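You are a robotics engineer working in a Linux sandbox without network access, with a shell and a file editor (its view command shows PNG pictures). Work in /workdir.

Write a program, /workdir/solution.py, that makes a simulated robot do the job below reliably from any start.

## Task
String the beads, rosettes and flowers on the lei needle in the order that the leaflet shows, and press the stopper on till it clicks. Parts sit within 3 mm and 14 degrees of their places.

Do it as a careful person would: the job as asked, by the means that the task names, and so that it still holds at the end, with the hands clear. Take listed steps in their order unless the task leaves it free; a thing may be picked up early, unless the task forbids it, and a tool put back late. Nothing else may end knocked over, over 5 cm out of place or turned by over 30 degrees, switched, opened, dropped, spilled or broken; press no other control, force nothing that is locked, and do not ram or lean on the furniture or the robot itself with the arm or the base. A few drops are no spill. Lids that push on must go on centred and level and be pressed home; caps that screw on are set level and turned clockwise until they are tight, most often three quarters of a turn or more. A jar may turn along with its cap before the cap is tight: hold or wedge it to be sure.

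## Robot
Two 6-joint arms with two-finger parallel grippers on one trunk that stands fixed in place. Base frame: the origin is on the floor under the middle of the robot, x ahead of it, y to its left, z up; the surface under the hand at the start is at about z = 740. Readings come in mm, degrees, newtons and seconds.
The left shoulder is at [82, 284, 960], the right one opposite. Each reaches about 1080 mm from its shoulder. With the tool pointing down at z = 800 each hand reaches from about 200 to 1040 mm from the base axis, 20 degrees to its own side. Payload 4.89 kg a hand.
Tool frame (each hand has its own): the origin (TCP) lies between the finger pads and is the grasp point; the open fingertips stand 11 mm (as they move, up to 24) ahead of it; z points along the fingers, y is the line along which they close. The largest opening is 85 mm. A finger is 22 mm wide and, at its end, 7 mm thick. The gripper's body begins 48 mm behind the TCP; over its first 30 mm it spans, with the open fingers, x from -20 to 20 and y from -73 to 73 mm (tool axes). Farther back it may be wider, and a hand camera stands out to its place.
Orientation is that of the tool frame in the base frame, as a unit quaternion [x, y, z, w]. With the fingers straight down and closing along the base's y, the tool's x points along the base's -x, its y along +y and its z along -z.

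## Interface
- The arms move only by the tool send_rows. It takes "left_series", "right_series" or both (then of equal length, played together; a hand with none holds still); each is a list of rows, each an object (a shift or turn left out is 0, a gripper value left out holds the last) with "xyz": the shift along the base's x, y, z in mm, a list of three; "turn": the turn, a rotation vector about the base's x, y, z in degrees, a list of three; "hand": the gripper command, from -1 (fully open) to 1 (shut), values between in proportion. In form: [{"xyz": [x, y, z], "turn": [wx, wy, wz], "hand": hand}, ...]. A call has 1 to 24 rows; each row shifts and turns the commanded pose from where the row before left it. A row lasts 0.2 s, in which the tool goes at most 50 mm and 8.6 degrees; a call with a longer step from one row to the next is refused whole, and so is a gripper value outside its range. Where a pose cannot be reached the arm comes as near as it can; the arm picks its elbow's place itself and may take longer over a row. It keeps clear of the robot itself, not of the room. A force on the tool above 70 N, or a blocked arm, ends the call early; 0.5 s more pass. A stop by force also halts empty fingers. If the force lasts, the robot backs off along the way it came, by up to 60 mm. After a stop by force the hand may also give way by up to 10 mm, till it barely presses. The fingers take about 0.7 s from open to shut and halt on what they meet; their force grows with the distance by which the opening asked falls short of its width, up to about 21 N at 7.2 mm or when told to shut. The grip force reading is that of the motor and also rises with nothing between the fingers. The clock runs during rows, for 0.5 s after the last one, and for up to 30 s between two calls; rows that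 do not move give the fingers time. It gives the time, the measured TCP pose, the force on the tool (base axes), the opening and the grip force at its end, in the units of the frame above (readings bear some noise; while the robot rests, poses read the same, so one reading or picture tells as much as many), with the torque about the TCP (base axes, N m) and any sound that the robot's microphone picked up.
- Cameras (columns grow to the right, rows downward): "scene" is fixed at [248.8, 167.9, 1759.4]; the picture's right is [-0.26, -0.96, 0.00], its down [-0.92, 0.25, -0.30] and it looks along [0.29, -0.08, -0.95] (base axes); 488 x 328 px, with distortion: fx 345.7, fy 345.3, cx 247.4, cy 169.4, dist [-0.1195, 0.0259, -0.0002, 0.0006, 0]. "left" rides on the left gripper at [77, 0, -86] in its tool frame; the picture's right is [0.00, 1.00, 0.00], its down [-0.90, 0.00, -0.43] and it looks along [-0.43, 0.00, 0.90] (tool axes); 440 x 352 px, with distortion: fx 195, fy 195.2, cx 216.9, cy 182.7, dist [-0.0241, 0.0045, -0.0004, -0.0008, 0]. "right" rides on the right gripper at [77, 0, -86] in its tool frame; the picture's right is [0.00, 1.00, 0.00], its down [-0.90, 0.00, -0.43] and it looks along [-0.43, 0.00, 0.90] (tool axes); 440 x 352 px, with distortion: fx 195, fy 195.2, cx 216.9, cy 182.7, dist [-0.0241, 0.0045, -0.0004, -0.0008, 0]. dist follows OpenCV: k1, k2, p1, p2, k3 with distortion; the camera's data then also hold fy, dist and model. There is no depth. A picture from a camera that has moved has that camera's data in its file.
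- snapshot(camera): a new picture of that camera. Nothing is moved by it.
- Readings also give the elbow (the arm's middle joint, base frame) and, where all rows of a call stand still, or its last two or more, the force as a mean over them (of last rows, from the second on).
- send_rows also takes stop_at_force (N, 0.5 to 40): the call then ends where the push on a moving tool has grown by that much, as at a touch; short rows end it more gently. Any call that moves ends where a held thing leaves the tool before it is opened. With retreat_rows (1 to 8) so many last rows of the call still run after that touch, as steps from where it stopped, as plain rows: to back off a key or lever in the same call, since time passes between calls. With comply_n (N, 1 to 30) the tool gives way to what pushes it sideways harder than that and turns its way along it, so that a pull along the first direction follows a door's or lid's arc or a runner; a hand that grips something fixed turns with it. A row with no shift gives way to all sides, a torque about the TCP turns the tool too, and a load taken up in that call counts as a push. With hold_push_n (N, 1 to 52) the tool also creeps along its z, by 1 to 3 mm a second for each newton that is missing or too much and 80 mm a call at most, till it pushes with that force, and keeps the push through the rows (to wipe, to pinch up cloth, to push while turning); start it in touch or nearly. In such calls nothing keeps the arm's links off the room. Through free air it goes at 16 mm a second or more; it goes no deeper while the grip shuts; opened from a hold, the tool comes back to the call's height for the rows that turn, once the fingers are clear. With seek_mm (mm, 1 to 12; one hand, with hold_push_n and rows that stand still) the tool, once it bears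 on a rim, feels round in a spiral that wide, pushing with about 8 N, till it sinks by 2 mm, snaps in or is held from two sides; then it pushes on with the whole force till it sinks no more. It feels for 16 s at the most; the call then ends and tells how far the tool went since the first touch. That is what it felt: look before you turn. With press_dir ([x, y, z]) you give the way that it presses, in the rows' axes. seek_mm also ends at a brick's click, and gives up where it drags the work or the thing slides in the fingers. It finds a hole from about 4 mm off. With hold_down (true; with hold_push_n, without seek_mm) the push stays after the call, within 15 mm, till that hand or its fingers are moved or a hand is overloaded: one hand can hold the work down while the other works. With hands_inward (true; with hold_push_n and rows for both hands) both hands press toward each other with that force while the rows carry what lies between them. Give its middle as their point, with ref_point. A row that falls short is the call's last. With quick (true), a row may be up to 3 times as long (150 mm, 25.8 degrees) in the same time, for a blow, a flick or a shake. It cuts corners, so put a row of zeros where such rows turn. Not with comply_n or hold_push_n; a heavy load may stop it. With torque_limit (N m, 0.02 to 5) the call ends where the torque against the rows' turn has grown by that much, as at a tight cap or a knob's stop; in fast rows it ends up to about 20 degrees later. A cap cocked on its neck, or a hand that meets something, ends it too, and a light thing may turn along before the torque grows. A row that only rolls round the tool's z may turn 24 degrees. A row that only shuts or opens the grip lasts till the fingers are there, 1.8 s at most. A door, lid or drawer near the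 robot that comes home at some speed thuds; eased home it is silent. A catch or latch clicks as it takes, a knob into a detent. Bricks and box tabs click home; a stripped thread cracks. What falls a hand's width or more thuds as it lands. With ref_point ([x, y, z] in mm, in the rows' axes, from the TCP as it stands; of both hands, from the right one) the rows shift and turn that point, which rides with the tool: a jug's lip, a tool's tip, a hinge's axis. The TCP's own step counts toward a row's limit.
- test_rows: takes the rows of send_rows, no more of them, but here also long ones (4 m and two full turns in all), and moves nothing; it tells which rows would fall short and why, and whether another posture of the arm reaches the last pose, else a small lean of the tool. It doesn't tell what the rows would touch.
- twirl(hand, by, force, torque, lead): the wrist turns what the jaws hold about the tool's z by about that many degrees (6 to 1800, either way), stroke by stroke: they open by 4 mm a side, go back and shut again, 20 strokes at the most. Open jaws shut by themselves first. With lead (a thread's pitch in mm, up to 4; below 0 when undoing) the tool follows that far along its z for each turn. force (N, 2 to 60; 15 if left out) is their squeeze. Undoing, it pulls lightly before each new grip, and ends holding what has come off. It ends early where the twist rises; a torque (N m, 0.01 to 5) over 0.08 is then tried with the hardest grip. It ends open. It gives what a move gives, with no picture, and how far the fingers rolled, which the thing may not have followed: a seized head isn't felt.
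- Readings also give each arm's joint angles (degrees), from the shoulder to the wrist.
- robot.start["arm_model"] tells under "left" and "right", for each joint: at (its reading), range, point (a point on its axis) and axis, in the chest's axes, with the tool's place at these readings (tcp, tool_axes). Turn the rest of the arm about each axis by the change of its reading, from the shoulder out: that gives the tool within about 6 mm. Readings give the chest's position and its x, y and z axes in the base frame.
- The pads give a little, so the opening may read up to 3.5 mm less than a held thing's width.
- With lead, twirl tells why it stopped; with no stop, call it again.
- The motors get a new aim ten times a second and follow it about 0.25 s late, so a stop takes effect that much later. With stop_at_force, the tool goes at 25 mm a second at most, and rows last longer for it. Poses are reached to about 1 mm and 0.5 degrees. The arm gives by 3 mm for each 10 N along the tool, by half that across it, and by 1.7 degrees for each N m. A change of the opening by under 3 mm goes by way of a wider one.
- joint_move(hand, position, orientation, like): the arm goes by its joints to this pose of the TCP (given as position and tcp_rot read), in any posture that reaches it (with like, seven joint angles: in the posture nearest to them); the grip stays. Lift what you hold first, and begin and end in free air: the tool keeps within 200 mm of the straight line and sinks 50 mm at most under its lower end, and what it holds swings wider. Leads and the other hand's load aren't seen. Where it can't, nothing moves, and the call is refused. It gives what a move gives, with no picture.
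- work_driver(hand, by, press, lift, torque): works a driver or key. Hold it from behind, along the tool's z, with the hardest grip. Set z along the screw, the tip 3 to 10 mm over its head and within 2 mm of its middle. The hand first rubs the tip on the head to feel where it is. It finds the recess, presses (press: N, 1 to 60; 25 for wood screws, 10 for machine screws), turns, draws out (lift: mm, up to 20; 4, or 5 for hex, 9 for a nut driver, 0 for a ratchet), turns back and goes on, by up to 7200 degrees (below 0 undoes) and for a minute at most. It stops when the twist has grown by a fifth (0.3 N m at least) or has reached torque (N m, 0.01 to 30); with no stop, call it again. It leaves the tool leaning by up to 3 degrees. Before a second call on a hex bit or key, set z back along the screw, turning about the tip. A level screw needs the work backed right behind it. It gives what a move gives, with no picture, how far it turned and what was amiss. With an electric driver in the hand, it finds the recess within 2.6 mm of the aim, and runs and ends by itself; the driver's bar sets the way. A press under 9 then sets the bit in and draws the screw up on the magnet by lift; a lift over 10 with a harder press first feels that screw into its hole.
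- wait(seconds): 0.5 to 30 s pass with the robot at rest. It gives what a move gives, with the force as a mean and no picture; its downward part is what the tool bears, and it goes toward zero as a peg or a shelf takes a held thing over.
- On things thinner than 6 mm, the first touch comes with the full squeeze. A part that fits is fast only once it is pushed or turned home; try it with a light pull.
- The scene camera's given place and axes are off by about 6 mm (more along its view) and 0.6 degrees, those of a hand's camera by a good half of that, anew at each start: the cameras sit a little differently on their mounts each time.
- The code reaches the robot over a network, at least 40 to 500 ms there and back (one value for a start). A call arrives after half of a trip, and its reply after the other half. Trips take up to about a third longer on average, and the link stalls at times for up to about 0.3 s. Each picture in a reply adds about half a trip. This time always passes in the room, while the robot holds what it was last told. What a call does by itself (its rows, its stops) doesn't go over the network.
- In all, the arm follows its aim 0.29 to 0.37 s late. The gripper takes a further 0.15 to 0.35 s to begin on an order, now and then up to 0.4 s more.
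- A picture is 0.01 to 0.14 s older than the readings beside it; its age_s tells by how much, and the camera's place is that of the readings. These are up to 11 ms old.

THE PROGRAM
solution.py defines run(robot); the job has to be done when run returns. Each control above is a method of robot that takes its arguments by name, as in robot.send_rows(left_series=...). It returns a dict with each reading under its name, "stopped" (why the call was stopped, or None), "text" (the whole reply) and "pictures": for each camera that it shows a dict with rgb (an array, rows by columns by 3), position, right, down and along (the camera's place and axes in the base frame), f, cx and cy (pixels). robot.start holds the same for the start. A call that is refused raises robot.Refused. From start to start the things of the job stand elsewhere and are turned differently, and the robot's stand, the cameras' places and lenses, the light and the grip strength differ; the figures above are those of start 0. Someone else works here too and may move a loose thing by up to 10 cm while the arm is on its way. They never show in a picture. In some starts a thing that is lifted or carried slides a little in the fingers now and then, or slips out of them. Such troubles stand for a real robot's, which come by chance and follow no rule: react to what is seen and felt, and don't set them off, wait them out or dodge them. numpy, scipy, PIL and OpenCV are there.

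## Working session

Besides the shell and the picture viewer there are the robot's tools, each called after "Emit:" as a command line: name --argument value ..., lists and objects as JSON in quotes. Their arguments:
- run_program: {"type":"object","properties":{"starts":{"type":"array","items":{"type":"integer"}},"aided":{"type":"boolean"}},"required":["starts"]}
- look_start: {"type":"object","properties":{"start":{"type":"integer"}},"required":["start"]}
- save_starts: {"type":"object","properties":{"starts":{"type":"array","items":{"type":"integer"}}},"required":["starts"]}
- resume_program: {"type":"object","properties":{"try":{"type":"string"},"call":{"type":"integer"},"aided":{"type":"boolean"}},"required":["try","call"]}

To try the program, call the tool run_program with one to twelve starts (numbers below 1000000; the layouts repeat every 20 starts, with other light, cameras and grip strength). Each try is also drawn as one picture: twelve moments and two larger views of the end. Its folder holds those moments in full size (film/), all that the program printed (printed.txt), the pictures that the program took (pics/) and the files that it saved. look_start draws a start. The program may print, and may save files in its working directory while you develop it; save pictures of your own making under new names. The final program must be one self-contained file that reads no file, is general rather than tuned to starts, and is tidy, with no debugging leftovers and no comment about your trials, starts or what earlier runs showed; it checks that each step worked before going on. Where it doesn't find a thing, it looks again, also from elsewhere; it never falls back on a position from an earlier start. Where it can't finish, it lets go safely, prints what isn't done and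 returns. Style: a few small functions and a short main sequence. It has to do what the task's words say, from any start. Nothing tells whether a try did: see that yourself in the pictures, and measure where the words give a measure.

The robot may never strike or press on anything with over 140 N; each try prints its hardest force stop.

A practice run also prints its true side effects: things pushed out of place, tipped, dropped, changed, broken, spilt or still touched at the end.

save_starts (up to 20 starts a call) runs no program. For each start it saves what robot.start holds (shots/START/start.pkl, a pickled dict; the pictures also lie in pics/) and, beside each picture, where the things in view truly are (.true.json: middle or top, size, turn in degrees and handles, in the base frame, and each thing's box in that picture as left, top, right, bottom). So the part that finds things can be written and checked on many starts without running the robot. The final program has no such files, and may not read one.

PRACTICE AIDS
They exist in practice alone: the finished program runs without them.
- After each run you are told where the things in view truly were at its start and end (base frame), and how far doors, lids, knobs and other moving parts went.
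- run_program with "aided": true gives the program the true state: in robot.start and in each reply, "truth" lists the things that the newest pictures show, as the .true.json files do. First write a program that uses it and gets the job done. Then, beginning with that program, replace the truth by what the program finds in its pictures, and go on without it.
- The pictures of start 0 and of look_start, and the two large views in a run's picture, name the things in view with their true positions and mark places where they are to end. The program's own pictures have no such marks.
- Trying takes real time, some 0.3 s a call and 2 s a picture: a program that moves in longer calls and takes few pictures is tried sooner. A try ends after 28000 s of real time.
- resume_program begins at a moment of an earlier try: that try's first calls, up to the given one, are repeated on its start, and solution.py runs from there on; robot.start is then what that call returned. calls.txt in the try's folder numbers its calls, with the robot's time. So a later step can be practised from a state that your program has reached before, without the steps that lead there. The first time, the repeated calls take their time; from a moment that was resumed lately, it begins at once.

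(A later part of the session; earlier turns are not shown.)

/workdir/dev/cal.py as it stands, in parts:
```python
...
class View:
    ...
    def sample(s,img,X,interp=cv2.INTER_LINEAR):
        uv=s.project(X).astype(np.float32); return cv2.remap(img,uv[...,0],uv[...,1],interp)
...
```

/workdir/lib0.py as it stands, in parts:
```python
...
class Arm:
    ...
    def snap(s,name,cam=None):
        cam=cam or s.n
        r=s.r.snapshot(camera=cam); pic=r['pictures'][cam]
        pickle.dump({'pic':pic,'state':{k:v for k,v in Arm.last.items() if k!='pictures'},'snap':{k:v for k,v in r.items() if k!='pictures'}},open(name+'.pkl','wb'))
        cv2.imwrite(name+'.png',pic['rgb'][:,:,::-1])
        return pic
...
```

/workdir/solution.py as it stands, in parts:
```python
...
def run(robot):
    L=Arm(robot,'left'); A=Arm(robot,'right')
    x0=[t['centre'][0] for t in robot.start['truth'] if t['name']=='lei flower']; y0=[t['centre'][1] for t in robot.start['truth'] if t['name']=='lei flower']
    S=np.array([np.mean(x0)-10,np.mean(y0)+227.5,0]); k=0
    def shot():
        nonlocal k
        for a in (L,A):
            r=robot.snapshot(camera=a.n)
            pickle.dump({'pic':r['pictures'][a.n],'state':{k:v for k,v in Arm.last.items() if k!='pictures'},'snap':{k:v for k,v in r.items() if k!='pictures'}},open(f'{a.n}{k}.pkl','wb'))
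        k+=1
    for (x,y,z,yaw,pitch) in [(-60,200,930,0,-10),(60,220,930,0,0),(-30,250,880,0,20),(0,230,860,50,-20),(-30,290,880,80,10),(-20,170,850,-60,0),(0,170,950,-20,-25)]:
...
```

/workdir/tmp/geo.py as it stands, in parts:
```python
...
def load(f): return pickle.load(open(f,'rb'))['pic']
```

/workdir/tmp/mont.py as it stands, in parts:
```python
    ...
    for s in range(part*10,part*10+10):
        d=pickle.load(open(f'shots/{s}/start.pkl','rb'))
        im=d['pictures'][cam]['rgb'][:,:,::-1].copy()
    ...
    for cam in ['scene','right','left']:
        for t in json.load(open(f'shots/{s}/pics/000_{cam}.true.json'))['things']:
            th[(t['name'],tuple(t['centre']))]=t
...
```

View /workdir/tmp/o.png

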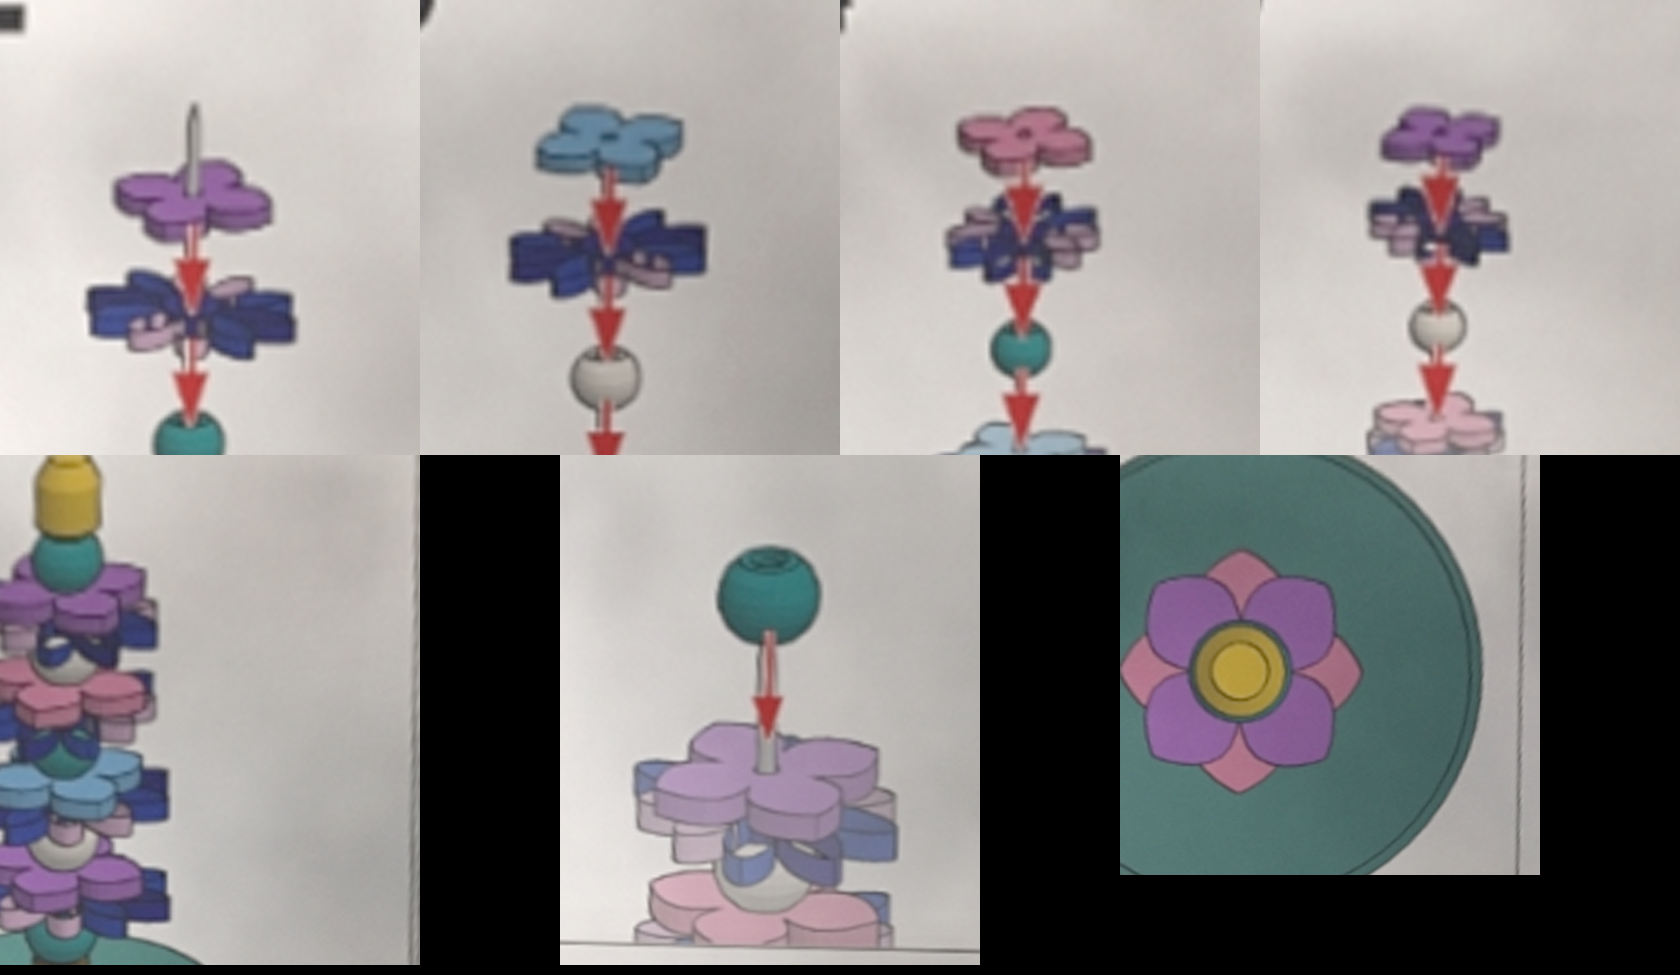

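```bash
cd /workdir
cat > tmp/ortho.py <<'E'
import sys,json; sys.path.insert(0,'dev')
from cal import *
def truth(s):
    th={}
    for cam in ['scene','right','left']:
        for t in json.load(open(f'shots/{s}/pics/000_{cam}.true.json'))['things']: th[(t['name'],tuple(t['centre']))]=t
    return list(th.values())
ims=[];lf=[]
for s in range(20):
    d=pickle.load(open(f'shots/{s}/start.pkl','rb')); T=truth(s)
    f=np.mean([t['centre'] for t in T if t['name']=='lei flower'],0); S=f+[-10,227.5,0]; S[2]=0
    v=View(d['pictures']['scene'],np.zeros(6))
    a,b=np.meshgrid(np.arange(450,-450,-2.4),np.arange(260,-360,-2.4))
    im=v.sample(v.rgb,S+np.stack([b,a,a*0+742],-1))[:,:,::-1].copy(); cv2.putText(im,f'{s} {int(S[0])}',(3,14),0,.5,(0,0,255)); 
    cv2.line(im,(0,int((260-163)/2.4)),(400,int((260-163)/2.4)),(0,0,255)); ims.append(im)
cv2.imwrite('tmp/o.png',np.vstack([np.hstack(ims[i:i+5]) for i in range(0,20,5)]))
E
python3 tmp/ortho.py
```

```text
(no output)
```

View /workdir/tmp/o.png

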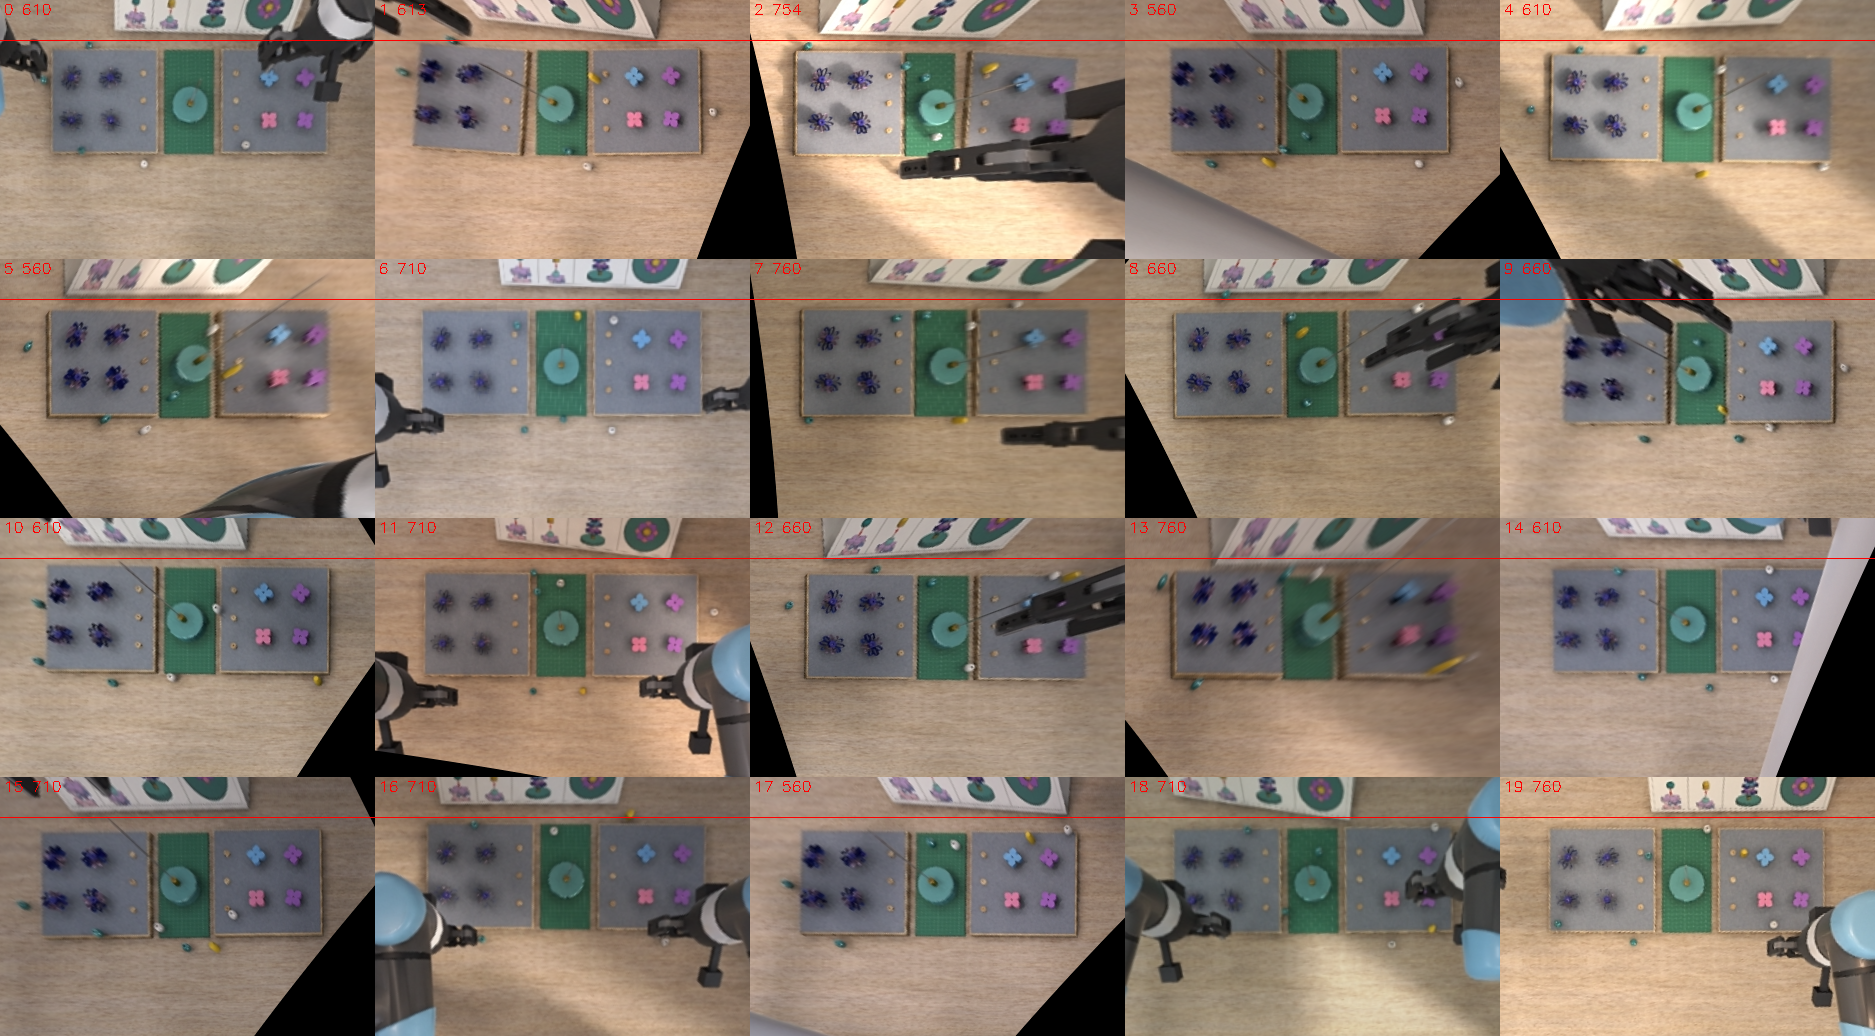

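```bash
cd /workdir
cat > dev/base.py <<'E'
"""Strings a lei strand: beads, rosettes and flowers onto an upright needle, then the stopper.

Lengths are in mm and angles in degrees, in the base frame unless a name says otherwise.
"""
from dataclasses import dataclass, field

import cv2
import numpy as np
from scipy.optimize import least_squares
from scipy.spatial.transform import Rotation

UP = np.array([0.0, 0.0, 1.0])
CAMERA = np.array([77.0, 0.0, -86.0])  # the hand camera in the tool frame
RANDOM = np.random.default_rng(0)


class Trouble(Exception):
    """A step could not be done."""


# ---------------------------------------------------------------- geometry

def unit(v):
    return v / np.maximum(np.linalg.norm(v, axis=-1, keepdims=True), 1e-9)


def heading(angle):
    """Level unit vectors at these angles from the base's x."""
    angle = np.radians(angle)
    return np.stack([np.cos(angle), np.sin(angle), np.zeros_like(angle)], -1)


def wrap(angle, period=360.0):
    return (angle + period / 2) % period - period / 2


def at_height(point, z):
    return np.array([point[0], point[1], z], float)


def attitude(yaw, pitch=0.0):
    """Fingers down with the camera behind them; pitch swings the fingertips forward."""
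    return Rotation.from_euler("ZY", [yaw, 180.0 - pitch], degrees=True)


def grid(centre, half_x, half_y, step):
    """A level grid of points; rows run along x and columns along y."""
    x, y = np.meshgrid(np.arange(-half_x, half_x + step / 2, step),
                       np.arange(-half_y, half_y + step / 2, step), indexing="ij")
    return np.stack([x, y, np.zeros_like(x)], -1) + centre


def fingertip(width):
    """How far the fingertips stand ahead of the TCP at this opening."""
    return np.sqrt(57.0 ** 2 - (width / 2 - 5.2) ** 2) - 33.0


# ---------------------------------------------------------------- pictures

class View:
    """A picture with its camera; mount is the correction (shift, turn) in the camera's axes."""

    def __init__(self, picture, mount=np.zeros(6), width=None):
        self.picture, self.width = picture, width
        self.matrix = np.array([[picture["f"], 0, picture["cx"] - 0.5],
                                [0, picture["fy"], picture["cy"] - 0.5], [0, 0, 1]])
        self.dist = np.array(picture["dist"], float)
        self.colour = np.log(picture["rgb"].astype(np.float32) + 12)
        self.remount(mount)

    def remount(self, mount):
        axes = Rotation.from_matrix(np.array([self.picture[k] for k in ("right", "down", "along")]).T)
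        self.eye = self.picture["position"] + axes.apply(mount[:3])
        self.axes = (axes * Rotation.from_rotvec(mount[3:], degrees=True)).as_matrix()

    def project(self, points):
        local = (points - self.eye) @ self.axes
        x, y = np.moveaxis(local[..., :2] / np.maximum(local[..., 2:], 1e-3), -1, 0)
        k1, k2, p1, p2, k3 = self.dist
        r = np.minimum(x * x + y * y, 3.0)
        gain = 1 + r * (k1 + r * (k2 + r * k3))
        bent = np.stack([x * gain + 2 * p1 * x * y + p2 * (r + 2 * x * x),
                         y * gain + 2 * p2 * x * y + p1 * (r + 2 * y * y)], -1)
        return bent * np.diag(self.matrix)[:2] + self.matrix[:2, 2]

    def rays(self, pixels):
        flat = cv2.undistortPoints(np.reshape(pixels, (-1, 1, 2)), self.matrix, self.dist)[:, 0]
        return unit(np.c_[flat, np.ones(len(flat))]) @ self.axes.T

    def sample(self, image, points):
        """The image's values where a two-dimensional array of points shows."""
        pixels = np.clip(self.project(points), -9, 999).astype(np.float32)
        return cv2.remap(image, pixels, None, cv2.INTER_LINEAR)

    def unhidden(self):
        """1 where the picture shows the room, 0 where it may show the gripper."""
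        mask = np.zeros(self.colour.shape[:2], np.float32)
        mask[3:-3, 3:-3] = 1
        if self.width is not None:
            gap, tip = self.width * 0.72 - 9, 203 + (85 - self.width) * -0.22
            side = np.array([(230, 262), (gap + 55, tip), (gap, tip), (gap, 290), (0, 290), (0, 360), (230, 360)])
            for sign in (1, -1):
                cv2.fillPoly(mask, [np.int32(side * (sign, 1) + (self.matrix[0, 2], 0))], 0)
        return mask


def track_texture(views, centre):
    """Pairs of views with the pixels at which both show the same spots near the table."""
    ground, maps, pairs = grid(centre, 250, 250, 1.0), [], []
    for view in views:
        grey = view.sample(view.colour.mean(2), ground)
        grey = cv2.GaussianBlur(grey, (0, 0), 1) - cv2.GaussianBlur(grey, (0, 0), 8)
        usable = cv2.erode(np.uint8(view.sample(view.unhidden(), ground)), np.ones((21, 21)))
        maps.append((view, np.uint8(128 + 127 * np.tanh(5 * grey)), usable))
    for i, (first, a, usable_a) in enumerate(maps):
        for second, b, usable_b in maps[:i]:
            p = cv2.goodFeaturesToTrack(a, 250, 0.01, 8, mask=usable_a & usable_b, blockSize=7)
            if p is None:
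                continue
            q = cv2.calcOpticalFlowPyrLK(a, b, p, None, winSize=(17, 17))[0]
            back = cv2.calcOpticalFlowPyrLK(b, a, q, None, winSize=(17, 17))[0]
            good = (np.linalg.norm(back - p, axis=2) < 0.3) & (np.linalg.norm(q - p, axis=2) < 25)
            if good.sum() >= 10:
                p, q = (ground[0, 0] + np.c_[spots[good][:, ::-1], np.zeros(good.sum())] for spots in (p, q))
                pairs.append((first, second, first.project(p), second.project(q)))
    return pairs


def calibrate(views, centre):
    """The camera's mount that makes the views agree, and the table's height as they show it."""
    def misses(mount):
        for view in views:
            view.remount(mount)
        out = []
        for a, b, p, q in pairs:
            u, w, base = a.rays(p), b.rays(q), unit(b.eye - a.eye)
            m, n = np.cross(base, u), np.cross(base, w)
            out.append(a.matrix[0, 0] * np.sum(m * w, 1) / np.sqrt(np.sum(m * m + n * n, 1)))
        return np.concatenate(out)

    mount = np.zeros(6)
    for softness in (1.0, 0.15):
        pairs = track_texture(views, centre)
        if len(pairs) < 6:
            raise Trouble("the views show too little to calibrate a hand camera")
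        mount = least_squares(misses, mount, loss="cauchy", f_scale=softness).x
    if np.median(np.abs(misses(mount))) > 0.4:
        raise Trouble("a hand camera's views do not agree")
    heights = []
    for a, b, p, q in pairs:
        u, w = a.rays(p), b.rays(q)
        n = np.cross(u, w)
        heights.extend(a.eye[2] + u[:, 2] * np.sum(np.cross(b.eye - a.eye, w) * n, 1) / np.sum(n * n, 1))
    levels = np.arange(-15, 15, 0.1) + centre[2]
    support = [np.sum(np.exp(-((np.array(heights) - z) / 0.7) ** 2)
                      + np.exp(-((np.array(heights) - z - 10.0) / 0.7) ** 2)) for z in levels]
    return mount, levels[np.argmax(support)]


# ---------------------------------------------------------------- arms

def gripper_boxes(width):
    """Boxes (low corner, high corner) in the tool frame that enclose the hand."""
    tip, half = fingertip(width), width / 2
    return np.array([[(-11, -half - 7.5, tip - 12), (11, half + 7.5, tip)],
                     [(-11, -half - 15, tip - 36), (11, half + 15, tip - 12)],
                     [(-20, -min(half + 34, 75), -40), (20, min(half + 34, 75), tip - 36)],
                     [(-21, -74, -80), (21, 74, -35)],
                     [(-45, -60, -170), (45, 60, -78)],
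                     [(-65, -65, -310), (65, 65, -170)],
                     [(30, -24, -140), (112, 24, -70)]])


def clearance(position, turn, width, obstacles):
    """The distance from the hand in this pose to the nearest obstacle point (below 0: inside)."""
    local = turn.apply(obstacles - position, inverse=True)
    boxes = gripper_boxes(width)
    beyond = np.maximum(boxes[:, :1] - local, local - boxes[:, 1:])
    return np.min(np.linalg.norm(np.maximum(beyond, 0), axis=2) + np.minimum(beyond.max(2), 0))


class Arm:
    """One arm: its readings, the pose that it was last told, and its camera."""

    def __init__(self, robot, name):
        self.robot, self.name, self.side = robot, name, 1 if name == "left" else -1
        self.reply, self.mount, self.table, self.opening = robot.start, np.zeros(6), 740.0, 85.0
        self.aim, self.pose_angles = self.position, np.zeros(2)

    def reading(self, key):
        return self.reply[f"{self.name}_{key}"]

    @property
    def position(self):
        return np.array(self.reading("position"), float)

    @property
    def turn(self):
        return Rotation.from_quat(self.reading("tcp_rot"))

    def plan(self, target, angles=None, step=45.0, opening=None):
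        """Rows that lead straight to the target, with angles = (yaw, pitch)."""
        angles = self.pose_angles if angles is None else np.array(angles, float)
        count = int(max(1, np.ceil(np.linalg.norm(target - self.aim) / step),
                        np.ceil(np.linalg.norm(angles - self.pose_angles) / 8.4)))
        turns = [attitude(*a) for a in np.linspace(self.pose_angles, angles, count + 1)]
        rows = [{"xyz": ((target - self.aim) / count).tolist(),
                 "turn": (after * before.inv()).as_rotvec(degrees=True).tolist()}
                for before, after in zip(turns, turns[1:])]
        if opening is not None:
            rows[0]["hand"], self.opening = 1 - 2 * opening / 85, opening
        self.aim, self.pose_angles = np.array(target, float), angles
        return rows

    def send(self, rows, **options):
        for first in range(0, len(rows), 24):
            self.reply = self.robot.send_rows(**{f"{self.name}_series": rows[first:first + 24]}, **options)
            if self.reply["stopped"]:
                break
        return self.reply["stopped"]

    def look(self):
        self.reply = self.robot.snapshot(camera=self.name)
        return View(self.reply["pictures"][self.name], self.mount, self.reading("grip_width"))
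E
cat > dev/collect.py <<'E'

import pickle
def run(robot):
    L,A=Arm(robot,'left'),Arm(robot,'right'); T={}
    def note(r):
        for t in r['truth']: T[(t['name'],tuple(t['centre']))]=t
    note(robot.start); T0=list(T.values())
    S=np.mean([t['centre'] for t in T0 if t['name']=='lei flower'],0)+[-10,227.5,0]; S[2]=740
    data={'start':{k:robot.start['pictures'][k] for k in robot.start['pictures']},'left':[],'right':[],'close':[],'needle':[]}
    def both(l,a):
        n=max(len(l),len(a))+1; l=l+[{}]*(n-len(l)); a=a+[{}]*(n-len(a))
        for i in range(0,n,24):
            r=robot.send_rows(left_series=l[i:i+24],right_series=a[i:i+24])
            if r['stopped']: print(r['stopped'])
    for (x,y,z,yaw,pitch) in [(20,170,280,0,25),(70,170,210,0,0),(80,330,210,0,-5),(-60,200,220,0,-15),(0,230,130,50,-20),(-30,290,140,85,10),(-30,250,150,20,20),(-20,200,130,-60,0),(-40,330,210,-20,-25)]:
        both(*[a.plan(S+[x,a.side*y,z],(-a.side*yaw,pitch)) for a in (L,A)])
        for a in (L,A): data[a.name].append(a.look().picture); note(a.reply)
    for t in T.values():
        if t['name']=='lei needle stand': S[:2]=t['centre'][:2]
    data['S']=S; data['truth']=T0; data['truth2']=list(T.values())
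    both(*[a.plan(S+[-80,a.side*380,260],(0,0)) for a in (L,A)])
    g=grid(np.zeros(3),150,330,10).reshape(-1,3)
    obs=np.vstack([S+[160,0,0]+np.c_[(g[:,0]+150)*.5,g[:,1],(g[:,0]+150)*.866],S+np.outer(np.arange(0,160,5),UP),grid(S+[0,0,26],160,450,15).reshape(-1,3)])
    def travel(a,p,ang):
        if min(clearance(q,attitude(*w),85,obs) for q,w in zip(np.linspace(a.aim,p,12),np.linspace(a.pose_angles,ang,12)))<6:
            rows=a.plan(at_height(a.aim,max(950,a.aim[2])))+a.plan(at_height(p,max(950,p[2])),ang)+a.plan(p)
        else: rows=a.plan(p,ang)
        s=a.send(rows+[{}])
        if s: print(s)
    def peek(a,c,yaw,ahead,side):
        R=attitude(yaw)
        for h in range(135,330,15):
            p=at_height(c,740+h)-ahead*heading(yaw)+side*heading(yaw+90)-R.apply(CAMERA)
            if clearance(p,R,85,obs)>8: break
        travel(a,p,(yaw,0)); v=a.look()
        return v.picture
    for a in (L,A):
        things=[t for t in T0 if ('bead' in t['name'] or 'stopper' in t['name']) and (t['centre'][1]>S[1])==(a is L)]
        things+=[t for t in T0 if ('rosette'==t['name'][-7:] and a is L) or ('flower' in t['name'] and a is A)][:2]
        for t in things:
            c=np.array(t['centre']); 
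            yaw=max(range(-90,91,15),key=lambda y:min(clearance(at_height(c,800),attitude(y),40,obs),15)-abs(y)*.02)
            offs=[(10,0),(50,90),(50,-90),(95,0)] if 'bead' in t['name'] or 'stopper' in t['name'] else [(20,0),(85,0)]
            pics=[peek(a,c,yaw,*o) for o in offs]
            data['close'].append((a.name,t,pics,[u for u in a.reply['truth'] if u['name']==t['name']]))
        for yaw,dx,dy in ((0,0,0),(0,25,45),(0,25,-45),(-45*a.side,0,0)):
            travel(a,S+[dx,dy,200],(yaw,0)); data['needle'].append((a.name,a.look().picture))
        travel(a,S+[-80,a.side*380,260],(0,0))
    pickle.dump(data,open('data.pkl','wb'))
E
cat dev/base.py dev/collect.py > solution.py; python3 -c "import solution"
```

```text
(no output)
```

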